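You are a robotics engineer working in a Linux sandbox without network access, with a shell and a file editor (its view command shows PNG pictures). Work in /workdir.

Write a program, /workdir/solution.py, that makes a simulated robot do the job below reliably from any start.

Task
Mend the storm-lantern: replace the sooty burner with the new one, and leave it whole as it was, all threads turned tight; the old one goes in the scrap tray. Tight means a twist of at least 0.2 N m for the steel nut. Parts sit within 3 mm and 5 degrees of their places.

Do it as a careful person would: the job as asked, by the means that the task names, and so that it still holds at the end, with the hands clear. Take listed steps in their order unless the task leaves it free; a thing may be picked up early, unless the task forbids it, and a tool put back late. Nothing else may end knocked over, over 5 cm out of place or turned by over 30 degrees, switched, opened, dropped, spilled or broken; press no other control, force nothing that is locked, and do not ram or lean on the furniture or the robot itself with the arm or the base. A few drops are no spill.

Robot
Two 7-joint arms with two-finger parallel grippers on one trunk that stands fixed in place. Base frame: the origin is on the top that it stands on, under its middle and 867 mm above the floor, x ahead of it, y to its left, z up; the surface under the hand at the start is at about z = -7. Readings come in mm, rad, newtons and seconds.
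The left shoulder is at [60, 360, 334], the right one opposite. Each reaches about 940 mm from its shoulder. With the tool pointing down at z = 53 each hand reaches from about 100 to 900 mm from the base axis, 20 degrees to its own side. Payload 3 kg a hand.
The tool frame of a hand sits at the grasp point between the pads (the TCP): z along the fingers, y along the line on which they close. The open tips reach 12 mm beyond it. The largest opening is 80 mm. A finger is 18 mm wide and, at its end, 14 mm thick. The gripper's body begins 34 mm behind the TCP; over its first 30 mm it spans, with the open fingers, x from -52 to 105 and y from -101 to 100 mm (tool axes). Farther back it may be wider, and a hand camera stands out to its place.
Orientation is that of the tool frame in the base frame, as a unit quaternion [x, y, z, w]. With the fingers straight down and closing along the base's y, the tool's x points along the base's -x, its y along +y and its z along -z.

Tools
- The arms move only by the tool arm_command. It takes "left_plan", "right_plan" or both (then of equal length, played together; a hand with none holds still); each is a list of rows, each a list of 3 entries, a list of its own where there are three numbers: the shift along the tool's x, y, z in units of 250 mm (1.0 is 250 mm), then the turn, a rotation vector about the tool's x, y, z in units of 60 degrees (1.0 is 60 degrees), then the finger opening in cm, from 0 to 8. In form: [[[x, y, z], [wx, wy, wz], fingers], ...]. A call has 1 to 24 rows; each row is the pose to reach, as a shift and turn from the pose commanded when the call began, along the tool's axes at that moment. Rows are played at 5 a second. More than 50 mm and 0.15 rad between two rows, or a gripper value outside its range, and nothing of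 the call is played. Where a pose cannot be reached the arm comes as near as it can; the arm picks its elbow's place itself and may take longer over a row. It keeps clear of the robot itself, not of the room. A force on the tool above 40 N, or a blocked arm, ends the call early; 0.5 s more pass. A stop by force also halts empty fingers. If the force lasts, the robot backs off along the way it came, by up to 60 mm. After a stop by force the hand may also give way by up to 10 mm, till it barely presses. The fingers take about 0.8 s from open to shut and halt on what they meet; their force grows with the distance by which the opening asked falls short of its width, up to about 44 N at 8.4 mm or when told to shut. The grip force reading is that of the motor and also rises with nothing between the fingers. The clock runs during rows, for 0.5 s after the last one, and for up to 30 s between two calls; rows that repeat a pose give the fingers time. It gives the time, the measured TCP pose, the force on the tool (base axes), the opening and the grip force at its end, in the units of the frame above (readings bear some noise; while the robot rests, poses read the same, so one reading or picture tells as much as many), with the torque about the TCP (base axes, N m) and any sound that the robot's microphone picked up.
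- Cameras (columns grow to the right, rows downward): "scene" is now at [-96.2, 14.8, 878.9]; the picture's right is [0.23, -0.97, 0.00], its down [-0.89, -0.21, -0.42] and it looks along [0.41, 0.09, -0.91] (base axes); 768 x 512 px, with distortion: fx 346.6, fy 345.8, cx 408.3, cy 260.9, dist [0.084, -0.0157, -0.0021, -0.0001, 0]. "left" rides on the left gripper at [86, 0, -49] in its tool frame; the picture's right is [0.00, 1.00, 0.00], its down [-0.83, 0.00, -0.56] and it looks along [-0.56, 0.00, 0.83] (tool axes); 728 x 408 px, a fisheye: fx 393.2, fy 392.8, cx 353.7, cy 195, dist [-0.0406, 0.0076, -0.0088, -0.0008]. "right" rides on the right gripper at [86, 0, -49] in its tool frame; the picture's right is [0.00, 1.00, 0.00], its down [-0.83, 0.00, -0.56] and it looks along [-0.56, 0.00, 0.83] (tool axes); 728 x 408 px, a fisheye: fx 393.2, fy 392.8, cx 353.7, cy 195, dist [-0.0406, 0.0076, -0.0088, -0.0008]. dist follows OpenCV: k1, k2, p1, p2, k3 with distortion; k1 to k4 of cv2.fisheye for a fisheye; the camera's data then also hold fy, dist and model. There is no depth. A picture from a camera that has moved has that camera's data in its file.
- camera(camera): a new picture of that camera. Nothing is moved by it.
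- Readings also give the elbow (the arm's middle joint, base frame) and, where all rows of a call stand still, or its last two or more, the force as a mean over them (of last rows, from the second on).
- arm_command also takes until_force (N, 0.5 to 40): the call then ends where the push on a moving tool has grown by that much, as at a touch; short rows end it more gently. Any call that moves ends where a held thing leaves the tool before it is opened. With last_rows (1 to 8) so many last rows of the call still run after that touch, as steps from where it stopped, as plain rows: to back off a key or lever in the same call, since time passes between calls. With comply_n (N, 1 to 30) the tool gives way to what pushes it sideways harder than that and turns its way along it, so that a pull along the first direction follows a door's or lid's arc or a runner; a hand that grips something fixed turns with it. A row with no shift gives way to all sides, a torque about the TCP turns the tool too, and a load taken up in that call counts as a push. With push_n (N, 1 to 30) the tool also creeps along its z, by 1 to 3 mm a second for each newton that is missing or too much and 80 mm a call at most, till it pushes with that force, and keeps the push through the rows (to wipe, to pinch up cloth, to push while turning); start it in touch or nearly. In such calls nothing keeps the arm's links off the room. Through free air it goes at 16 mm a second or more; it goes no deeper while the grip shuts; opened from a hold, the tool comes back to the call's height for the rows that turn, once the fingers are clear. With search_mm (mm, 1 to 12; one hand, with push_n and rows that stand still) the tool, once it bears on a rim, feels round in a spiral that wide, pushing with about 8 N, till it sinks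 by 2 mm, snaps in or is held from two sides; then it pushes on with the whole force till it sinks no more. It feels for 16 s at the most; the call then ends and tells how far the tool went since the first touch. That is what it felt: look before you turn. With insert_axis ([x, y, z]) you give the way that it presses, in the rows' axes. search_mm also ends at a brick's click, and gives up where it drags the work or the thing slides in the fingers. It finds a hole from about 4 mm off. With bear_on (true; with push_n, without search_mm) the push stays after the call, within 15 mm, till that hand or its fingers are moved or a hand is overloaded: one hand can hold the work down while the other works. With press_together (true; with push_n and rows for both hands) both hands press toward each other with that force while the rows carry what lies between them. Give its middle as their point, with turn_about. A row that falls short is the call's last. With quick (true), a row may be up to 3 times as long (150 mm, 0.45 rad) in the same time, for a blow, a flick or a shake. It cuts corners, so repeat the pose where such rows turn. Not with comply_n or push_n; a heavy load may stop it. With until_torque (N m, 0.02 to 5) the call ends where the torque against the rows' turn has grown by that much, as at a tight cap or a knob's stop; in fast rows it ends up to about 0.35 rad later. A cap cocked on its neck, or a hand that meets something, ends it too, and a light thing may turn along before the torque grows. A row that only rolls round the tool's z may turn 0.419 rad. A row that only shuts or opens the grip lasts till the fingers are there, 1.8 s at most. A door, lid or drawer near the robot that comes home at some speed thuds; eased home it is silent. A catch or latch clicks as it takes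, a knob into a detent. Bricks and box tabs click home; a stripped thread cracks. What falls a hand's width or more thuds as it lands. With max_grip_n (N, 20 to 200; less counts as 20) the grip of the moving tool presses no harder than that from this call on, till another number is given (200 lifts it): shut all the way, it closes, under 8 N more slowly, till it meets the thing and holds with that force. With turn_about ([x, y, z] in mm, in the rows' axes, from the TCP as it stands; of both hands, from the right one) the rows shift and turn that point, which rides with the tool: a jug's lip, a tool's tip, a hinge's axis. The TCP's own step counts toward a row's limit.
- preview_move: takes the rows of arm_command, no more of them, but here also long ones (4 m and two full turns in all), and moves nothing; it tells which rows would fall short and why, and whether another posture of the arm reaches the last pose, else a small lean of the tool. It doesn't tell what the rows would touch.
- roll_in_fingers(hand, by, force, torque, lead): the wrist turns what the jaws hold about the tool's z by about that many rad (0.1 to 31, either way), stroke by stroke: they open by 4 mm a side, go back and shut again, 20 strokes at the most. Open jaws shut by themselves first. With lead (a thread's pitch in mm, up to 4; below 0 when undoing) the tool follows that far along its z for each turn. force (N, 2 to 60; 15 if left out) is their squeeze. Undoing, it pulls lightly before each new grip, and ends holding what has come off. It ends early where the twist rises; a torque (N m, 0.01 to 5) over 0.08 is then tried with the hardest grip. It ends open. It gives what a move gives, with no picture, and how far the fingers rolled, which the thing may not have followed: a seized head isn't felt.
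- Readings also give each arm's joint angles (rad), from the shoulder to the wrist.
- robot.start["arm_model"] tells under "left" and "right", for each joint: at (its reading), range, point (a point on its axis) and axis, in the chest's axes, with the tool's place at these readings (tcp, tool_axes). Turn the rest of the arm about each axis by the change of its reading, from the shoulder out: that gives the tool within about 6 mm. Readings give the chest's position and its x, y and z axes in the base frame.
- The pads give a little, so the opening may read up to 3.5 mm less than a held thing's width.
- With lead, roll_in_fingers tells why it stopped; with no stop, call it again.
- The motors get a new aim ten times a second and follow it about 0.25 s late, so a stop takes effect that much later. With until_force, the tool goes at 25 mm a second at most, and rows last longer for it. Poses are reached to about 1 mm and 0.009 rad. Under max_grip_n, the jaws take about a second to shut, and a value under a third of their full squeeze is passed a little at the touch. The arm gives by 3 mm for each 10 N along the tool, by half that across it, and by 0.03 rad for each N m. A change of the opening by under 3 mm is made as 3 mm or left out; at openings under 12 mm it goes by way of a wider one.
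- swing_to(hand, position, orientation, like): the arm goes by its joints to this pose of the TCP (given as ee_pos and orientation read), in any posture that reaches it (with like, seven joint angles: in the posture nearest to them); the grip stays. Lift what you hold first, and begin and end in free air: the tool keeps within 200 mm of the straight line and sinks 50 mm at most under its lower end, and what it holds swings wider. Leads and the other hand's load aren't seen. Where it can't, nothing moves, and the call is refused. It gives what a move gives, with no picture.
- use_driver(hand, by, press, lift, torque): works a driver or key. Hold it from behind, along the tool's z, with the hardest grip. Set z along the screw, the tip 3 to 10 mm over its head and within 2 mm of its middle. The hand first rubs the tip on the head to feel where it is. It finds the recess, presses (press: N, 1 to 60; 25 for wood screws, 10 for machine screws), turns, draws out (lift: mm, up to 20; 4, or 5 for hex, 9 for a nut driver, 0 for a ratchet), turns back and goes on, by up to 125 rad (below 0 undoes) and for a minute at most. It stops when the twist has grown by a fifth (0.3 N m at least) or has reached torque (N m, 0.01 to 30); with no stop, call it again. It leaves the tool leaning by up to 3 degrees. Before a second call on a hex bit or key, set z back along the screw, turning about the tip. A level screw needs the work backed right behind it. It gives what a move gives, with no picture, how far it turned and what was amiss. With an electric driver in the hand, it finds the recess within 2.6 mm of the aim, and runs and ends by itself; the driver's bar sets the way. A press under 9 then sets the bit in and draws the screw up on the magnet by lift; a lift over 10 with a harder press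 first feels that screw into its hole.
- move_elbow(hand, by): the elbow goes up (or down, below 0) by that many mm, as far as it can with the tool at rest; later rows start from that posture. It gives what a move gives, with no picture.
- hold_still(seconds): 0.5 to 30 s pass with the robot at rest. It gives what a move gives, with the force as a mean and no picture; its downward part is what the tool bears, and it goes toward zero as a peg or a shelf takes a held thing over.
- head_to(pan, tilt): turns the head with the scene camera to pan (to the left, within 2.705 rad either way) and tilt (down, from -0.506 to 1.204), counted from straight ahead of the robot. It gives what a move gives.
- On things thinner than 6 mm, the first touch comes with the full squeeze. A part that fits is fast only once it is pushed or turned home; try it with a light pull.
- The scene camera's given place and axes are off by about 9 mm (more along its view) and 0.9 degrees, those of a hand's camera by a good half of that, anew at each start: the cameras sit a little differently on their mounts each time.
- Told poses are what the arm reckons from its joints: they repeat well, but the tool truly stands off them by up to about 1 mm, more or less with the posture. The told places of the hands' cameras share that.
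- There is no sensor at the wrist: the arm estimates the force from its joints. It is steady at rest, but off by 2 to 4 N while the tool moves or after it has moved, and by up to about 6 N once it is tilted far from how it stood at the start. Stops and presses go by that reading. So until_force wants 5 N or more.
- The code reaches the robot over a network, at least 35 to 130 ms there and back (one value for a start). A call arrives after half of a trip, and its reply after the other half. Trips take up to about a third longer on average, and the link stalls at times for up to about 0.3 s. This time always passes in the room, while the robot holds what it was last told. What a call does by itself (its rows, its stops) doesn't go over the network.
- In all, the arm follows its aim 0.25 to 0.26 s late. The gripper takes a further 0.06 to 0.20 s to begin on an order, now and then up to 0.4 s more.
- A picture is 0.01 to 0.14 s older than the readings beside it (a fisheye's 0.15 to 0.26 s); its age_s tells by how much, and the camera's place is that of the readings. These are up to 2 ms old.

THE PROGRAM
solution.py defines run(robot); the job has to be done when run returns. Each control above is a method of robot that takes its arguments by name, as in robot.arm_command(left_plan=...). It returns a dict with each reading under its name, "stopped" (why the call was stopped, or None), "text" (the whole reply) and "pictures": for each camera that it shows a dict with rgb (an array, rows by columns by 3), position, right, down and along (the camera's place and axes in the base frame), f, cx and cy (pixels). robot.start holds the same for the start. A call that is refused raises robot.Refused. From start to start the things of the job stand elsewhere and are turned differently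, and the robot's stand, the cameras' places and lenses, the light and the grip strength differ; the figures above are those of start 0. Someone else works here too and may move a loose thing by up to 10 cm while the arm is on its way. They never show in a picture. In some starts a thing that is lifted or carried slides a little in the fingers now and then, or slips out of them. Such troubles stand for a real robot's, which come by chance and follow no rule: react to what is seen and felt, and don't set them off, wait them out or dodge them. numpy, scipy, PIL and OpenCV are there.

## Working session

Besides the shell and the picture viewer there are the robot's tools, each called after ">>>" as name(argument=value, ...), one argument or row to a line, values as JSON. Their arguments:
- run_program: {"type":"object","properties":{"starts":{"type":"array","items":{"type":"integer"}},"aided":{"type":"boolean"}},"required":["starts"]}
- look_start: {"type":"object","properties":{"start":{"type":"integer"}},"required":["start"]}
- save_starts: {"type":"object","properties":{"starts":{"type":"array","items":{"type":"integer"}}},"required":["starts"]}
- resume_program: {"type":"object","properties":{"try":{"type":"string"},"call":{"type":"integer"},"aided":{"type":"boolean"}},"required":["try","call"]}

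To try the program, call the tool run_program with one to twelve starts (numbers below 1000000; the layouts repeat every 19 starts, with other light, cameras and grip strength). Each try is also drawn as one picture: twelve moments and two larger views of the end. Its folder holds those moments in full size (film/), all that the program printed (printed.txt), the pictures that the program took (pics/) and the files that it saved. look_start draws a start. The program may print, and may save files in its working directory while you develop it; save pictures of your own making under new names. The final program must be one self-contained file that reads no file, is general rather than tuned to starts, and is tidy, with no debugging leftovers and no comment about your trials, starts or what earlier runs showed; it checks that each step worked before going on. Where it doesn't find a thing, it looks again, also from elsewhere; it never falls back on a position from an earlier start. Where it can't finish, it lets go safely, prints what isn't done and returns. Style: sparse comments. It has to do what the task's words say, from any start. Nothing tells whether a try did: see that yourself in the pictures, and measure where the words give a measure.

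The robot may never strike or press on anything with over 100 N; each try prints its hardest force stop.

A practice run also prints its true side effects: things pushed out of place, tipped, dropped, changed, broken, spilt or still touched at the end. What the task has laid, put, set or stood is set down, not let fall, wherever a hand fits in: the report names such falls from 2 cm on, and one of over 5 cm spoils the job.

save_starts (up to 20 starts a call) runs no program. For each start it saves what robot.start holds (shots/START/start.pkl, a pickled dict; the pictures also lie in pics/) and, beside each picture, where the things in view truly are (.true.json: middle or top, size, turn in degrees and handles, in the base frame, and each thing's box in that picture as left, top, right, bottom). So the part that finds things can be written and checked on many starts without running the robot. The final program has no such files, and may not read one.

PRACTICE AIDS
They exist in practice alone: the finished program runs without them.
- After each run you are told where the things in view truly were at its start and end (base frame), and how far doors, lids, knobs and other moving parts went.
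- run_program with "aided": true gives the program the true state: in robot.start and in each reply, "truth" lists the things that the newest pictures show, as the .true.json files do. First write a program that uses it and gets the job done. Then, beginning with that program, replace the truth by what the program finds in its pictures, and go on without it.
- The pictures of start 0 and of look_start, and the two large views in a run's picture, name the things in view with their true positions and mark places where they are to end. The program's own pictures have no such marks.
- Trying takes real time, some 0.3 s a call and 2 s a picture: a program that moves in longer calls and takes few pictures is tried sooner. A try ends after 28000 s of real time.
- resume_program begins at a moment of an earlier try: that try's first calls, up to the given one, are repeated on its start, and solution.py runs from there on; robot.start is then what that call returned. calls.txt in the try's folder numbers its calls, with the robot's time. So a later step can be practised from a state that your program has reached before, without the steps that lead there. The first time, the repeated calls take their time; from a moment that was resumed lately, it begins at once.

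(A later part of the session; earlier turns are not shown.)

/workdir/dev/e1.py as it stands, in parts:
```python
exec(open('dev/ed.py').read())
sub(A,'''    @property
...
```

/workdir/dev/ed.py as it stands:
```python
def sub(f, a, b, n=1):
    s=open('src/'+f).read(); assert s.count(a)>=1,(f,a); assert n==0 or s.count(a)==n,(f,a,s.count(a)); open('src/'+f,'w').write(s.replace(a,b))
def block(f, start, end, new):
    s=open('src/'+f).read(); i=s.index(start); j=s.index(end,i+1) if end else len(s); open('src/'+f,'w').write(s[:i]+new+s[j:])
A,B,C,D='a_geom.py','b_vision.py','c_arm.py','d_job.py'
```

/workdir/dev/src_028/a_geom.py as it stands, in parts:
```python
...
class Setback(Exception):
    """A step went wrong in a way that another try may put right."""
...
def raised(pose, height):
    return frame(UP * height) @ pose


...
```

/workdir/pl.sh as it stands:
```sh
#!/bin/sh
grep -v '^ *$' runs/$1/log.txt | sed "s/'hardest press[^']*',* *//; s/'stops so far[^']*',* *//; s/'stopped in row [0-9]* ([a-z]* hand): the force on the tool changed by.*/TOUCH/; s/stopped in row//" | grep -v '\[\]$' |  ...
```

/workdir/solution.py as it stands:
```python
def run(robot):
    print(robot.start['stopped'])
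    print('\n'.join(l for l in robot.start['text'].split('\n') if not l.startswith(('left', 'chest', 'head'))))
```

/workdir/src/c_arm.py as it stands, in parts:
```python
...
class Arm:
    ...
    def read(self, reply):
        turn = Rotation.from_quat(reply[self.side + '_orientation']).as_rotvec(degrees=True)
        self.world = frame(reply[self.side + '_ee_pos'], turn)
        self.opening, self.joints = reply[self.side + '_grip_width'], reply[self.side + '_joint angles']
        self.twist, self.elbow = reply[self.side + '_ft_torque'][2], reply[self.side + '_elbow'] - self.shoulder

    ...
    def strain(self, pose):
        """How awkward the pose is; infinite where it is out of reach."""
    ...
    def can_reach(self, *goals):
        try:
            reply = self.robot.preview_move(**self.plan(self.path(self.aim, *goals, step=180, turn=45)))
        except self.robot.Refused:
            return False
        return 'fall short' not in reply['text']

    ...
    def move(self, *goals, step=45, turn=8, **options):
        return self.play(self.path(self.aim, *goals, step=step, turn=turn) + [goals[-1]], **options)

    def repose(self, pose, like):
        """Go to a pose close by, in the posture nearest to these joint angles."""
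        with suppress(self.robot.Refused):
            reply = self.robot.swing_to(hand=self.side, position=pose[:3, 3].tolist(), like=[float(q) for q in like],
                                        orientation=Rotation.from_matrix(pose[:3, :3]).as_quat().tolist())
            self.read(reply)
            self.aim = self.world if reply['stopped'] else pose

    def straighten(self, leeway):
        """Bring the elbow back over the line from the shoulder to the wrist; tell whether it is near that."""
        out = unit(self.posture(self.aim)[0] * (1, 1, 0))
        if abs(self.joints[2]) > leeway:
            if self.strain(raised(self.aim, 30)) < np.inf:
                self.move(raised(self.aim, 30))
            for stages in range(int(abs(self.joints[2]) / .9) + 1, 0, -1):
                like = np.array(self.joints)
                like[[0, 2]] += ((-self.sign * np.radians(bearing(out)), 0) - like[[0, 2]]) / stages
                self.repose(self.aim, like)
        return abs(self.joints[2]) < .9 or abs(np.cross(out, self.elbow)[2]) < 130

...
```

>>> resume_program(
  try="028_start81",
  call=669,
)

```text
start 81: the program ran to its end; ended at 1150 s after 0 calls; force stops 2, the hardest at 51 N; side effects: none; picture: runs/030_start81/film.png
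truly, at the start (base frame, mm): red lantern tank middle [258.0, 32.0, 95.0], turned -114.0 degrees; new burner middle [182.0, 175.0, 26.0], turned 65.0 degrees; glass chimney middle [258.0, 32.0, 107.0], turned -114.0 degrees; red lantern hood middle [258.0, 32.0, 175.0], turned -114.0 degrees; steel nut middle [280.0, 82.0, 175.0], turned -114.0 degrees; steel nut middle [236.0, -19.0, 175.0], turned -114.0 degrees; sooty burner middle [258.0, 32.0, 65.0], turned -114.0 degrees; scrap top [296.0, -145.0, 7.0], turned -91.0 degrees; soda maker head middle [700.0, -177.0, 320.0], turned to 80.0 degrees (shut 0.0, open 80.0); filter top middle [681.0, -397.0, 344.0], turned -91.0 degrees; soda maker middle [692.0, -177.0, 159.0], turned -91.0 degrees; nut cracker lever middle [654.0, 154.0, 200.0], turned to -75.0 degrees (shut -75.0, open 4.0); filter crock middle [658.0, -397.0, 214.0], turned -91.0 degrees; filter tap middle [541.0, -395.0, 181.0], turned to 0.0 degrees (shut 0.0, open 90.0); soda bottle middle [537.0, -54.0, 94.0], turned -91.0 degrees; filter stand middle [688.0, -397.0, 66.0], turned -91.0 degrees
truly, at the end (base frame, mm): red lantern tank middle [258.0, 31.0, 95.0], turned -113.0 degrees; new burner middle [258.0, 31.0, 65.0], turned 156.0 degrees; glass chimney middle [257.0, 31.0, 107.0], turned -110.0 degrees; red lantern hood middle [257.0, 31.0, 176.0], turned -113.0 degrees; steel nut middle [279.0, 81.0, 176.0], turned -128.0 degrees; steel nut middle [236.0, -20.0, 177.0], turned -68.0 degrees; sooty burner middle [297.0, -147.0, 30.0], turned -137.0 degrees; scrap top [296.0, -145.0, 7.0], turned -91.0 degrees; scrap tray middle [296.0, -145.0, 14.0], turned -91.0 degrees; lantern work board middle [265.0, 100.0, -2.0], turned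 -91.0 degrees; soda bottle middle [537.0, -54.0, 94.0], turned -91.0 degrees; mug middle [409.0, -299.0, 40.0], turned -71.0 degrees; pecan middle [553.0, 15.0, 4.0], turned -11.0 degrees; wiping cloth middle [265.0, -332.0, -3.0], its own corners [[189.0, -248.0, 0.0], [181.0, -404.0, -3.0], [338.0, -415.0, -1.0], [345.0, -257.0, -3.0]], 100% lying open; burner stand middle [304.0, 300.0, 10.0], turned -91.0 degrees; pecan middle [554.0, 70.0, 4.0], turned -11.0 degrees
truly, parts that move: soda maker head turns from 0 (shut) to 80 (open) degrees: 80 at the start, 80 to 80 on the way, 80 at the end; nut cracker lever turns from -75 (shut) to 4 (open) degrees: -75 at the start, -75 to -75 on the way, -75 at the end; filter tap turns from 0 (shut) to 90 (open) degrees: 0 at the start, 0 to 0 on the way, 0 at the end; pressing cup slides from 0 (shut) to 82 (open) mm: 82 at the start, 82 to 82 on the way, 82 at the end; wind-up lamp switch turns from -11 (shut) to 11 (open) degrees: -11 at the start, -11 to -11 on the way, -11 at the end; lamp crank turns from 0 (shut) to 360 (open) degrees: -0 at the start, -0 to -0 on the way, -0 at the end
None
clock: 1149.7
right_ee_pos: [235.7, -19.1, 221.0]
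right_orientation: [0.79, 0.613, 0.002, 0.0]
right_wrist_force: [-1.0, -1.2, -1.4]
right_ft_torque: [0.09, -0.06, -0.05]
right_grip_width: 34.7
right_finger_force: 0.1
right_joint angles: [1.358, -0.335, -0.278, 2.737, -0.138, 0.73, -3.264]
right_elbow: [76.0, -393.0, 659.0]
stops so far: 2, the hardest at 51 N
```

>>> resume_program(
  try="028_start81",
  call=203,
)

```text
start 81: the program ran to its end; ended at 387 s after 0 calls; force stops 2, the hardest at 51 N; side effects: pl tank is still touched; pl nut0 is still touched; picture: runs/031_start81/film.png
truly, at the start (base frame, mm): red lantern tank middle [258.0, 32.0, 95.0], turned -114.0 degrees; new burner middle [182.0, 175.0, 26.0], turned 65.0 degrees; glass chimney middle [258.0, 32.0, 107.0], turned -114.0 degrees; red lantern hood middle [258.0, 32.0, 175.0], turned -114.0 degrees; steel nut middle [280.0, 82.0, 175.0], turned -114.0 degrees; steel nut middle [236.0, -19.0, 175.0], turned -114.0 degrees; sooty burner middle [258.0, 32.0, 65.0], turned -114.0 degrees; scrap top [296.0, -145.0, 7.0], turned -91.0 degrees; soda maker head middle [700.0, -177.0, 320.0], turned to 80.0 degrees (shut 0.0, open 80.0); filter top middle [681.0, -397.0, 344.0], turned -91.0 degrees; soda maker middle [692.0, -177.0, 159.0], turned -91.0 degrees; nut cracker lever middle [654.0, 154.0, 200.0], turned to -75.0 degrees (shut -75.0, open 4.0); filter crock middle [658.0, -397.0, 214.0], turned -91.0 degrees; filter tap middle [541.0, -395.0, 181.0], turned to 0.0 degrees (shut 0.0, open 90.0); soda bottle middle [537.0, -54.0, 94.0], turned -91.0 degrees; filter stand middle [688.0, -397.0, 66.0], turned -91.0 degrees
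truly, at the end (base frame, mm): red lantern tank middle [259.0, 32.0, 95.0], turned -114.0 degrees; new burner middle [320.0, 200.0, 26.0], turned 137.0 degrees; glass chimney middle [259.0, 32.0, 107.0], turned -114.0 degrees; red lantern hood middle [259.0, 32.0, 176.0], turned -114.0 degrees; steel nut middle [270.0, 89.0, 193.0], turned -15.0 degrees; steel nut middle [236.0, -18.0, 175.0], turned -114.0 degrees; sooty burner middle [259.0, 32.0, 65.0], turned -114.0 degrees; scrap top [296.0, -145.0, 7.0], turned -91.0 degrees; lantern work board middle [265.0, 100.0, -2.0], turned -91.0 degrees; burner stand middle [304.0, 300.0, 10.0], turned -91.0 degrees; scrap tray middle [296.0, -145.0, 14.0], turned -91.0 degrees; soda bottle middle [537.0, -54.0, 94.0], turned -91.0 degrees; pecan middle [554.0, 70.0, 4.0], turned -11.0 degrees; pecan middle [553.0, 15.0, 4.0], turned -11.0 degrees; pecan middle [599.0, 70.0, 4.0], turned -11.0 degrees; pecan middle [598.0, 15.0, 4.0], turned -11.0 degrees
truly, parts that move: soda maker head turns from 0 (shut) to 80 (open) degrees: 80 at the start, 80 to 80 on the way, 80 at the end; nut cracker lever turns from -75 (shut) to 4 (open) degrees: -75 at the start, -75 to -75 on the way, -75 at the end; filter tap turns from 0 (shut) to 90 (open) degrees: 0 at the start, 0 to 0 on the way, 0 at the end; pressing cup slides from 0 (shut) to 82 (open) mm: 82 at the start, 82 to 82 on the way, 82 at the end; wind-up lamp switch turns from -11 (shut) to 11 (open) degrees: -11 at the start, -11 to -11 on the way, -11 at the end; lamp crank turns from 0 (shut) to 360 (open) degrees: -0 at the start, -0 to -0 on the way, -0 at the end
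stopped (right hand): the force on the tool passed its limit at 51 N (the readings are from after the stop); the commanded pose is now the measured one
clock: 386.8
right_ee_pos: [270.3, 89.1, 200.2]
right_orientation: [0.825, 0.566, 0.003, 0.005]
right_wrist_force: [-0.4, 0.4, 0.8]
right_ft_torque: [0.07, -0.07, -0.01]
right_grip_width: 26.1
right_finger_force: 29.3
right_joint angles: [-0.3, 0.358, 1.436, 2.367, -0.524, 0.798, -2.834]
right_elbow: [200.0, -318.0, 626.0]
stops so far: 2, the hardest at 51 N
stopped (right hand): the force on the tool passed its limit at 51 N (the readings are from after the stop); the commanded pose is now the measured one
```

```bash
cd /workdir && cat > /tmp/e.py <<'E'
exec(open('dev/ed.py').read())
sub(C,"""            self.aim = self.world if reply['stopped'] else pose

""","""            self.aim = self.world if reply['stopped'] else pose
            if reply['stopped']:
                raise Setback(reply['stopped'])

""")
sub(C,"""            if self.strain(raised(self.aim, 30)) < np.inf:
                self.move(raised(self.aim, 30))
            for stages in range(int(abs(self.joints[2]) / .9) + 1, 0, -1):
""","""            clear = raised(self.aim, 40)  # the hand dips while the posture changes
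            if self.aim[2, 3] < 300 and self.can_reach(clear):
                self.move(clear)
            for stages in range(int(abs(self.joints[2]) / .6) + 1, 0, -1):
""")
E
python /tmp/e.py; grep -h 'swing.*stopped' runs/02*/log.txt | cut -c1-200; ./pl.sh 029_start92 170 | grep -B7 -A2 -E 'Trying again: (a pose|the hand met)' | cut -c1-170 | head -36; ./pl.sh 029_start85 170 | grep -B4 -A3 'hand met'
```

```text
 954.6    swing r [ 0.2  0.4 -0.5  1.5  0.1  1.9  0. ] [ 578 -526  383] stopped (right hand): the force on the tool passed its limit at 74 N (the readings are from after the stop); the commanded pose 
 205.0 swing l [0.5 -0.3 0.1 2.6 0.1 0.8 0.6] [379 99 231] 
 206.8 watch #113 l new burner [380 100 93] err [0.2 -0.3 -1.3] s0.58 rel [-0.2 -0. -0.2]
 212.4 #115 left [380. 100.1 29.9] f [-1.1, -0.2, 2.2] [TOUCH
 214.9 watch #118 l new burner [380 100 22] err [-0.2 -0.1 -0.7] s0.62
 214.9 DONE #118 prepare [] real 325
 222.3 watch #122 l lantern [293 372 101] err [-0.2 -0.1 -0.8] yaw -96 e-0.2 s0.76 | nut [299 427 181] err [-0.2 -0.4 -0.4] s0.70 rel [55. -0. 181.]
 225.7 #124 left [304.7 427.6 201.7] f [-0.3, -0.8, 1.2] [TOUCH
Trying again: the hand met something
 229.8 watch #128 l lantern [293 372 101] err [-0.2 -0.2 -0.7] yaw -96 e-0.0 s0.71 | nut [299 427 181] err [-0.4 -0.4 -0.6] s0.64 rel [55.1 -0.1 180.8]
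 234.6 grip #131 l [298.3 426.6 189.] off [-0.3 0. 0.6] yaw 39 lean 30 w 25.5 gf 44.6 f [-1.7 1.1 2.7] elb 656 nut [299 427 181] err [-0.4 -0.4 -0.6]
--
 642.4 grip #386 l [299.2 430.3 191.9] off [0.2 -0.1 -0.3] yaw 39 lean 30 w 26.3 gf 26.2 f [-1.2 -0.6 1.3] elb 659 nut [299 430 185] err [-0. 0.4 -0.8]
 644.8 turn 56 w 26.3 tz 0.16 [(101, -95), (185, -138), (181, -95)]
 652.4 watch #392 l lantern [294 375 101] err [0.5 0.3 -0.7] yaw -95 e0.3 s0.70 | nut [299 430 185] err [-0. 0.2 -0.5] s0.64 rel [55.1 0. 184.9]
 658.1 grip #396 l [299.2 429.9 193.] off [0.2 -0.3 0.5] yaw 39 lean 30 w 26.3 gf 26.0 f [-0.4 0.3 2.7] elb 658 nut [299 430 185] err [-0. 0.2 -0.5]
 660.5 turn 56 w 26.3 tz 0.06 [(101, -95), (185, -82), (181, -95)]
 671.1 swing l [0.5 -0.5 -1.2 1.9 -0.4 1.5 0.1] [379 769 450] 
 681.7 #403 right [313. 413.7 346.5] f [-0.5, -1.0, -0.9] ['right hand out of reach, approached as far as the arm can: row 17 (row 17: the arm is stretched; short by 22.0
Trying again: a pose was out of reach
 685.6 watch #406 r lantern [294 375 101] err [0.5 0.3 -0.7] yaw -95 e0.3 s0.58 | nut [299 430 185] err [-0.2 0.6 -0.8] s0.69 rel [55.4 0.2 184.6]
 692.0 grip #411 r [299.1 430.6 191.8] off [0.3 0. -0.4] yaw 54 lean 15 w 25.9 gf 26.8 f [-0.4 -0.2 -0.5] elb 448 nut [299 430 185] err [-0.2 0.6 -0.8]
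--
1080.7 watch #673 r hood [420 240 21] err [0.3 -0.1 -0.5] yaw 180 e-0.1 tilt 0/1 s0.65
1080.7 DONE #673 remove ['hood'] real 1498
1089.4 swing r [1.2 0.8 0.2 1. -0.1 1.3 -1.] [292 373 264] 
1090.4 watch #680 r lantern [292 373 101] err [-0.3 -0.5 -0.8] yaw -91 e-0.1 s0.56 | chimney [291 373 112] err [0.3 -0.3 -0.5] s0.58 rel [0.2 0.5 150.]
1092.5 watch #682 r lantern [292 373 101] err [-0. -0.1 -0.7] yaw -91 e0.6 s0.60 | chimney [291 373 112] err [-0.3 0.4 -0.4] s0.55 rel [0.4 1.3 150.]
1100.6 grip #687 r [290.3 373.4 157.9] off [-0.4 0. 0.3] yaw 131 lean 0 w 55.9 gf 17.0 f [0.6 -0.4 -0.8] elb 462 chimney [291 373 112] err [-0.3 0.4 -0.4]
1108.3 #691 right [387.5 352.9 310.7] f [0.7, -0.8, -1.4] ['right hand out of reach, approached as far as the arm can: row 12 (row 12: the arm is stretched; short by 10.0
Trying again: a pose was out of reach
1114.9 watch #695 r chimney [419 21 124] err [-0.2 0.2 -0.2] s0.51 rel [0.6 -0. -0.1]
1123.0 #697 right [420. 20.1 99.8] f [0.7, 0.0, -0.3] [TOUCH
 862.3 grip #516 l [219.5 -181.7 194.6] off [-0.1 -0.1 -0.4] yaw -2 lean 0 w 26.0 gf 18.1 f [-0.8 -1.4 0.] elb 623 nut [220 -181 186] err [-0.4 -0.6 1.]
 866.5 turn -264 w 26.0 tz -0.06 [(100, -63), (186, 50), (6, 117)]
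 872.2 watch #522 l lantern [244 -230 100] err [0.2 -1. 0.3] yaw -63 e-0.5 s0.66 | nut [220 -181 186] err [-0.5 -0.8 0.1] s0.75 rel [55. 0.2 186.6]
 877.1 #526 left [220.1 -183.1 207.6] f [-0.7, -2.0, 1.8] [TOUCH
Trying again: the hand met something
 881.8 watch #532 l lantern [244 -230 100] err [0.5 -1.1 0.2] yaw -63 e-0.4 s0.67 | nut [220 -181 186] err [-0.4 -0.8 0.1] s0.78 rel [55.1 0.1 186.6]
 888.7 grip #537 l [220.4 -181.9 194.2] off [0.8 -0.1 0.1] yaw -22 lean 0 w 26.0 gf 17.8 f [-1. -1.3 -0.3] elb 622 nut [220 -181 186] err [-0.4 -0.8 0.1]
 892.6 turn -244 w 25.7 tz -0.08 [(100, -64), (185, 167), (6, 117)]
```

```bash
cd /workdir && cat build.sh && cat dev/mk.sh && ./build.sh && wc -l solution.py && awk 'length>120' solution.py | head && diff dev/solution_028.py solution.py
```

```text
#!/bin/sh
cd /workdir; cat src/a_geom.py src/b_vision.py src/c_arm.py src/d_job.py "$@" > solution.py; python -m py_compile solution.py
#!/bin/bash
cd /workdir; rm -f /tmp/mock_*; export OMP_NUM_THREADS=1 OPENBLAS_NUM_THREADS=1
printf '%s\n' "$@" | xargs -P2 -I{} sh -c 'FAST=1 python3 dev/mock.py {} > /tmp/mock_{}.txt 2>&1'
for n in "$@"; do tail -n 4 /tmp/mock_$n.txt | sed 's/\[ */[/g; s/  */ /g; s/[lr]+:[a-z ]*\[[-0-9 ]*\] //g' | cut -c1-700; done
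1684 solution.py
848a849,850
>             if reply['stopped']:
>                 raise Setback(reply['stopped'])
854,856c856,859
<             if self.strain(raised(self.aim, 30)) < np.inf:
<                 self.move(raised(self.aim, 30))
<             for stages in range(int(abs(self.joints[2]) / .9) + 1, 0, -1):
---
>             clear = raised(self.aim, 40)  # the hand dips while the posture changes
>             if self.aim[2, 3] < 300 and self.can_reach(clear):
>                 self.move(clear)
>             for stages in range(int(abs(self.joints[2]) / .6) + 1, 0, -1):
935c938
< TRIES = 20
---
> TRIES = 30
1200c1203,1204
<         part.pose = frame(place - UP * part.radius) @ part.resting(90, bearing(hand[:3, 1]) + 90)
---
>         yaw = bearing(part.world[:3, 2])
>         part.pose = frame(place - UP * part.radius) @ part.resting(90, yaw + wrap(bearing(hand[:3, 1]) + 90 - yaw, 180))
1287,1289c1291,1294
<                 if cost < best[0]:
<                     options = [(extra, taker, pose @ hand) for extra, taker, hand in retakes]
<                     cost += min(self.choose(options, part.gap, points)[0], 80 + 3 * abs(tilt)) / 2
---
>                 for spin in (0, 180) if part.lost else (0,):
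>                     if cost < best[0]:
>                         options = [(extra, taker, turned(pose, spin) @ hand) for extra, taker, hand in retakes]
>                         cost += min(self.choose(options, part.gap, points)[0], 80 + 3 * abs(tilt)) / 2
```

```bash
cd /workdir && ./build.sh dev/hook.py && timeout 560 dev/mk.sh 1 16; ./build.sh; sed -n 825,880p solution.py
```

```text
The lantern is mended
1 cpu 54 robot 495 calls 246 pics 84 l-:nut[360 -240] l-:nut[360 -300] l-:hood[280 -320] l-:chim[380 -40] l-:soot[240 -207] r-:new [248 -30] r-:chim[248 -30] l-:hood[248 -30] l-:nut[237 -84] l+:nut[237 -84]x2 l-:nut[259 24] l+:nut[259 24]x3 l+:nut[237 -84]
The lantern is mended
16 cpu 51 robot 553 calls 265 pics 87 l-:new [380 100] r-:nut[240 200] p30 l-:nut[220 100] p30 p-10 r-:hood[420 240] p-10 r-:chim[440 340] r-:soot[302 125] r-:new [293 372] p-10 r-:chim[293 372] p-10 p-10 r-:hood[293 372] p-10 r-:nut[287 317] r+:nut[287 317]x2 p-10 r-:nut[299 427] p-10 p30x3 r+:nut[287 317]
                way = unit(rows[-1][:3, 3] - self.aim[:3, 3])
                self.aim = frame(way * (way @ (self.world - rows[-1])[:3, 3])) @ rows[-1]
            else:
                self.aim = self.world if trouble else rows[-1]
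            if 'left the tool' in trouble:
                self.read(self.robot.hold_still(seconds=1))
            if self.load and self.opening < self.load.width - 5:
                raise Setback(f'the {self.load.name} left the fingers')
            if touched:
                return True
            if trouble:
                self.refuse(trouble)
        return False

    def move(self, *goals, step=45, turn=8, **options):
        return self.play(self.path(self.aim, *goals, step=step, turn=turn) + [goals[-1]], **options)

    def repose(self, pose, like):
        """Go to a pose close by, in the posture nearest to these joint angles."""
        with suppress(self.robot.Refused):
            reply = self.robot.swing_to(hand=self.side, position=pose[:3, 3].tolist(), like=[float(q) for q in like],
                                        orientation=Rotation.from_matrix(pose[:3, :3]).as_quat().tolist())
            self.read(reply)
            self.aim = self.world if reply['stopped'] else pose
            if reply['stopped']:
                raise Setback(reply['stopped'])

    def straighten(self, leeway):
        """Bring the elbow back over the line from the shoulder to the wrist; tell whether it is near that."""
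        out = unit(self.posture(self.aim)[0] * (1, 1, 0))
        if abs(self.joints[2]) > leeway:
            clear = raised(self.aim, 40)  # the hand dips while the posture changes
            if self.aim[2, 3] < 300 and self.can_reach(clear):
                self.move(clear)
            for stages in range(int(abs(self.joints[2]) / .6) + 1, 0, -1):
                like = np.array(self.joints)
                like[[0, 2]] += ((-self.sign * np.radians(bearing(out)), 0) - like[[0, 2]]) / stages
                self.repose(self.aim, like)
        return abs(self.joints[2]) < .9 or abs(np.cross(out, self.elbow)[2]) < 130

    def draw_back(self):
        """Go straight back and up, away from the tall things at the far side of the table."""
        shift = np.array([min(380 - self.aim[0, 3], 0), 0, max(450 - self.aim[2, 3], 0)])
        self.play([frame(shift * k / 12) @ self.aim for k in range(1, 13)])

    def tuck(self):
        """Turn the shoulder out of the other arm's way."""
        self.repose(self.rest, (.6, -.5, -1.25, 1.9, -.45, 1.45, .2))
        self.parked = True

    def creep(self, goal, step=5):
        """A slow move on which nothing should be met."""
        start = self.aim
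        if self.move(goal, step=step, until_force=12):
            self.move(start, step=10)
            self.refuse('the hand met something')
```

```bash
cd /workdir && grep -n "repose\|tuck()\|straighten(" solution.py; sed -n 1560,1684p solution.py
```

```text
842:    def repose(self, pose, like):
852:    def straighten(self, leeway):
862:                self.repose(self.aim, like)
872:        self.repose(self.rest, (.6, -.5, -1.25, 1.9, -.45, 1.45, .2))
998:        if not arm.straighten(.35 if far else .9):
1010:            arm.tuck()
1031:                arm.straighten(.9)
        return max(options, key=lambda option: option[0] * (1.4 if option[1] is self.active else 1))

    def grip_nut(self, nut, sense, squeeze, short=False):
        """Grip the nut afresh for a turn in that sense; give the arm and the angle that it has room for."""
        angle, arm, hand = self.stroke(nut, short)
        hand = turned(hand, angle * (sense < 0))
        if apart(arm.aim, backed(hand, 36))[0] < 4:
            arm.revolve(arm.polar(hand)[5] - arm.polar(arm.aim)[5])
        self.close_in(arm, nut, hand)
        if not -1 < nut.turns - nut.sunk < 1.8:
            nut.turns = min(nut.sunk + .6, THREAD)
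            raise Setback('the nut has not followed its thread')
        arm.grip(nut, squeeze)
        return arm, angle

    @staticmethod
    def turn_nut(arm, nut, angle):
        yaw = arm.polar(arm.world)[5]
        try:
            arm.revolve(angle, angle / 360)
        finally:
            nut.wind((yaw - arm.polar(arm.world)[5]) / 360)

    def leave_nut(self, arm, nut):
        """Open no wider than the hood's cap allows."""
        room = hand_gaps(arm.aim, nut.width, self.obstacles(nut))[0]
        arm.fingers(float(np.clip(nut.width + 2 * room - 3, nut.width + 4, nut.gap)))
        arm.move(backed(arm.aim, 36), step=20 if room > 6 else 4)
        arm.gap = nut.gap

    def unscrew(self, nut):
        while nut.base is self.lantern and not nut.dropped:
            arm, angle = self.grip_nut(nut, 1, 200 if nut.turns > THREAD - .1 else 30)
            self.turn_nut(arm, nut, angle)
            if nut.turns > -.2:
                self.leave_nut(arm, nut)
            else:
                self.lift(arm, nut)
        return self.remove(nut)

    def run_down(self, nut):
        if nut.base is not self.lantern or nut.dropped:
            nut.turns = 0
            return self.install(nut)
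        while nut.turns < THREAD - .15:
            left = 360 * (THREAD - .1 - nut.turns)
            arm, angle = self.grip_nut(nut, -1, 20, short=left < 300)
            if nut.turns < 1.5:
                arm.move(raised(arm.aim, -.6))
            self.turn_nut(arm, nut, -min(angle, left))
            self.leave_nut(arm, nut)
        return True

    def tighten(self, nut):
        """Turn in short steps, pressing the lantern onto the table, till the twist has been felt for a while."""
        arm, angle = self.grip_nut(nut, -1, 200, short=True)
        arm.move(raised(arm.aim, -4))
        idle, stood, felt = arm.twist, self.lantern.pose, 0
        for _ in range(angle // 8):
            arm.revolve(-8, turn=4)
            felt += arm.twist - idle > TIGHT
            _, self.lantern.pose = max(self.drags([arm.snap()], nut.centre), key=FIRST)
            dragged = apart(stood, self.lantern.pose)[1] > 4
            if dragged or felt > 6:
                break
        self.leave_nut(arm, nut)
        self.watch(arm, nut)
        return (dragged or felt > 3) and nut.sunk > THREAD - 1.5

    def drags(self, views, pivot):
        """Fits of the lantern, with their matches, from poses in which it has turned along with a nut."""
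        lantern, last = self.lantern, self.lantern.pose
        for angle in (0, -4, -8):
            lantern.pose = frame(pivot, UP * angle) @ frame(-pivot) @ last
            fit(views, {lantern: lantern.spread(3, .1)}, self.scene)
            yield match(views, lantern, self.scene) + angle / 200, lantern.pose

    def review(self):
        """Look at the new burner through the glass; if it has jumped out of its socket, fit it anew."""
        views = []
        for _ in range(3):
            self.new.pose = self.new.seat
            views = self.look_at(self.new, views)
            if not views:
                return True
            self.follow(views[-1:], self.lantern)
            score = track(views[-1:], self.new, self.new.spread(1, 1), self.scene)
            wick = views[-1].project(carry(self.new.world, [[self.new.solids[-1].middle - UP]]))
            if score + sample(likeness(views[-1].tones(), 'steel'), wick).item() / 2 > .42:
                return True
        print('The new burner is out of its socket: opening the lantern again')
        for _, step in self.opening():
            self.attempt(step)
        self.lose(self.new)
        for _, step in self.closing():
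            self.attempt(step)
        return True

    def finish(self):
        """Put down whatever is still held, if need be right under the hand, and take the hands away."""
        for _ in range(TRIES):
            with suppress(*self.setbacks):
                for arm in self.arms:
                    arm.recover()
                self.unload()
        for arm in 2 * self.arms:
            with suppress(*self.setbacks):
                if arm.load:
                    arm.move(raised(arm.aim, self.bench.table - arm.load.points[:, 2].min()), step=3, until_force=7)
                    self.release(arm, None)
                self.park(arm)


def run(robot):
    job = Repair(robot)
    steps = list(job.steps())
    try:
        while steps:
            job.attempt(steps[0][1])
            steps.pop(0)
    except Failure as trouble:
        print(f'Stopped: {trouble}')
    finally:
        job.finish()
        print('Not done: ' + '; '.join(name for name, _ in steps) if steps else 'The lantern is mended')
```

```bash
cd /workdir && sed -n 930,1130p solution.py
```

```text
    def snap(self):
        return View(self.robot.camera(camera=self.side)['pictures'][self.side], self.world, self.camera, self.opening)


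# ---------------------------------------------------------------- handling

SURE = 0.36  # the share of its outline that a thing has to show
FARTHEST = 460  # the wrists stay this side of the back of the table, which the looks do not chart
TRIES = 30


class Handler:
    """Finds things, takes parts and puts them down."""

    def __init__(self, robot, things):
        self.arms, self.things, self.bench = [Arm(robot, 'left'), Arm(robot, 'right')], things, Bench()
        self.active, self.booked, self.detours, self.misfit = self.arms[0], [], [], 0

    @property
    def scene(self):
        return [thing for thing in self.things if not thing.lost and not getattr(thing.base, 'lost', False)]

    def others(self, thing):
        return [other for other in self.things if other.base is thing or other in self.scene and other is not thing]

    def obstacles(self, *but):
        """Points on the robot and on things; as hands come from above, the space under a thing counts too."""
        clouds = [thing.points for thing in self.scene if thing not in but and thing.base not in self.arms]
        return np.concatenate([TRUNK] + [points[::1 + 2 * bool(drop)] - UP * drop for points in clouds
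                                         for drop in np.arange(0, max(points[:, 2].min() - 30, 1), 40)])

    def effort(self, arm, pose):
        if pose[2, 2] > STEEP or pose[0, 3] - 150 * pose[0, 2] > FARTHEST:
            return np.inf
        if any(max(apart(pose, other)) < 25 for other in arm.refused):
            return np.inf
        return arm.strain(pose) + (arm is not self.active)

    def crowding(self, arm, pose, gap, points):
        corners = carry(pose, np.r_[CORNERS, list(product((-9.5, 9.5), (-gap / 2 - 20, gap / 2 + 20), (10.5,)))])
        gaps = np.r_[hand_gaps(pose, gap, points), (corners[:, 2] - self.bench.level(corners[:, :2])).min()]
        if gaps.min() < 1.2:
            return np.inf
        links = arm.link_gap(pose, points[len(TRUNK):])
        clutter = min(*hand_gaps(pose, gap, self.bench.clutter), arm.link_gap(pose, self.bench.clutter))
        if links < -12 or clutter < 3 and self.bench.overhang(pose[:2, 3]) > 150:
            return np.inf
        return (4 / gaps).sum() + 20 * np.exp(-links / 9) + 18 * np.exp(-max(clutter, -8) / 22) + 35 * (clutter < 3)

    def choose(self, options, gap, points):
        """Of options (extra cost, arm, hand pose), the one of least cost in all, with that cost."""
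        best = np.inf, None, None
        rated = [(extra + self.effort(arm, pose), arm, pose) for extra, arm, pose in options if extra < np.inf]
        for cost, arm, pose in sorted(rated, key=FIRST):
            if cost >= best[0]:
                break
            cost += self.crowding(arm, pose, gap, points)
            if cost < best[0]:
                best = cost, arm, pose
        return best

    def travel(self, arm, goal, target=None):
        """With the other arm parked, go to the goal; a target is where the hand is to go from there."""
        self.active, arm.target = arm, goal if target is None else target
        for other in self.arms:
            if other is not arm:
                self.park(other)
        far = self.cross(arm, goal)
        if not arm.straighten(.35 if far else .9):
            arm.refused.append(arm.target)
            self.park(arm)
            raise Setback('the arm would have to twist')
        if far and not arm.can_reach(goal, arm.target):
            arm.refuse('the arm cannot get there')
        if max(apart(arm.aim, goal)) > 2:
            arm.move(goal, step=30 if hand_gaps(goal, arm.gap, self.bench.clutter).min() > 8 else 8)

    def park(self, arm):
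        if not arm.parked:
            self.cross(arm, arm.rest)
            arm.tuck()

    def cross(self, arm, goal):
        """Go up and over to above the goal, no higher than things demand; tell whether that was far."""
        things, blocks = self.obstacles(), laden(carry(arm.load.pose, arm.load.cloud)) if arm.load else HAND
        points, parked, arm.parked = np.r_[things, self.bench.clutter], arm.parked, False
        way = max(apart(raised(arm.aim, (goal - arm.aim)[2, 3]), goal))
        if way < 4:
            return False
        least = 240 if len(self.scene) < len(self.things) else 170 if way > 60 else -np.inf
        z = max(min(arm.aim[2, 3], goal[2, 3]), least + (arm.load.height if arm.load else 0))
        while True:
            up, over = (raised(pose, max(z - pose[2, 3], 0)) for pose in (arm.aim, goal))
            if z > 380 or all(hand_gaps(pose, arm.gap, points, blocks).min() > 14
                              and arm.link_gap(pose, things[len(TRUNK):]) > 25 for pose in arm.path(up, over, step=20)):
                break
            z += 20
        for pose in (up, over):
            if max(apart(arm.aim, pose)) > 2:
                arm.move(pose, step=30 if arm.load else 45)
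            if pose is up and way > 60 and not parked:
                arm.straighten(.9)
        return way > 20

    def survey(self, shift=0):
        views = []
        for arm in sorted(self.arms, key=lambda arm: arm is not self.active):
            for y in () if arm.load else (160, 480) if arm is self.active else (480, 160):
                self.travel(arm, hand_pose((344 + 50 * abs(shift), y * arm.sign + 70 * shift, 390), 25 * shift, 30))
                views.append(arm.snap())
        return views

    def look_at(self, thing, views=()):
        """Close pictures of where the thing is thought to be: these and, if it can be had, one from elsewhere."""
        target, others = np.r_[thing.centre[:2], thing.points[:, 2].max()], self.others(thing)
        hidden = partial(masked, thing.points[::12], bodies=[other for other in others if other.base is not thing])
        options = []
        for arm, yaw, pitch, distance in product(self.arms, range(0, 360, 20), (-20, 0, 25, 50), (130, 185, 240)):
            pose = backed(hand_pose(target, yaw, pitch), distance)
            if not arm.load and self.effort(arm, pose) < CRAMPED:
                eye = (pose @ arm.camera.pose)[:3, 3]
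                stale = any(unit(eye - target) @ unit(view.pose[:3, 3] - target) > .85 for view in views)
                options.append((distance / 30 + 15 * hidden(eye).mean() + 12 * stale, arm, pose))
        _, arm, pose = self.choose(options, 80, self.obstacles(thing))
        if arm is None:
            return list(views)
        arm.gap = 80
        self.travel(arm, pose)
        return [*views, arm.snap()]

    def confirm(self, thing, dismissed, enough):
        """Tell whether a close look finds the thing, or a second one where the first leaves a doubt."""
        views, score = [], SURE
        for _ in range(2):
            if SURE / 2 < score <= enough:
                views = self.look_at(thing, views)
                score = find(views, thing, self.others(thing), self.bench, dismissed) if views else 0
        return score > enough

    def locate(self, thing, views=None):
        """Look for a thing where it was last, then all over the table; only a close look settles it."""
        thing.lost = True
        for shift in (0, 1, -1):
            dismissed = [thing.bulk] if thing.fumbles == 5 and not shift else []
            for _ in range(4):
                if thing.pose is not None:
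                    place, seen = thing.bulk, self.confirm(thing, dismissed, SURE + .07 * (not shift))
                    if seen and norm(thing.bulk - place) < 60:
                        thing.lost = False
                        if isinstance(thing, Part) and thing.seated:
                            thing.attach(thing.home)
                        return
                    dismissed.append(place)
                    if seen:
                        continue
                views = views or self.survey(shift)
                if not find(views, thing, self.others(thing), self.bench, dismissed):
                    break
            views = None
        raise Failure(f'the {thing.name} was not found')

    def watch(self, arm, thing):
        """Bring what the hand holds, a thing and what it stands on up to date with a new picture."""
        views = [arm.snap()]
        if arm.load and not arm.load.lost:
            self.follow_load(views, arm.load)
        if thing.base is None:
            self.follow(views, thing)
        elif thing is not arm.load:
            self.follow(views, thing.base)
            if not isinstance(thing, Nut):
                thing.pose = frame((*thing.pose[:2, 3], thing.seat[2, 3]))
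            if track(views, thing, thing.spread(1, 2 if isinstance(thing, Nut) else .1), self.scene) < SURE / 2:
                self.lose(thing)
                raise Setback(f'the {thing.name} is not in its place')

    @staticmethod
    def lose(part):
        part.attach(None)
        part.lost = True

    def follow(self, views, thing):
        if in_sight(views, thing, self.scene) < 40:
            return
        before, rise = thing.pose, 2
        if thing.solids is TANK and abs(self.bench.top - before[2, 3]) < 5:
            thing.pose, rise = raised(before, self.bench.top - before[2, 3]), .1
        score = track(views, thing, thing.spread(3, rise), self.scene)
        if isinstance(thing, Nut):
            this_side_up = thing.pose
            thing.upend()
            if track(views, thing, thing.spread(3, rise), self.scene) < score + .05:
                thing.pose = this_side_up
        if score < SURE:
            thing.lost, thing.pose = True, before
            if find(views, thing, self.others(thing), self.bench) < SURE:
                thing.pose = before
            raise Setback(f'the {thing.name} is not where it was')
        if max(apart(before, thing.pose)) > 8:
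            raise Setback(f'the {thing.name} has moved')
```

```bash
cd /workdir && ./build.sh && grep -c truth solution.py; cp solution.py dev/solution_030.py; tail -3 solution.py; md5sum solution.py
```

```text
0
    finally:
        job.finish()
        print('Not done: ' + '; '.join(name for name, _ in steps) if steps else 'The lantern is mended')
d88bdbcccd30abe5b24ecfbbb98be637  solution.py
```

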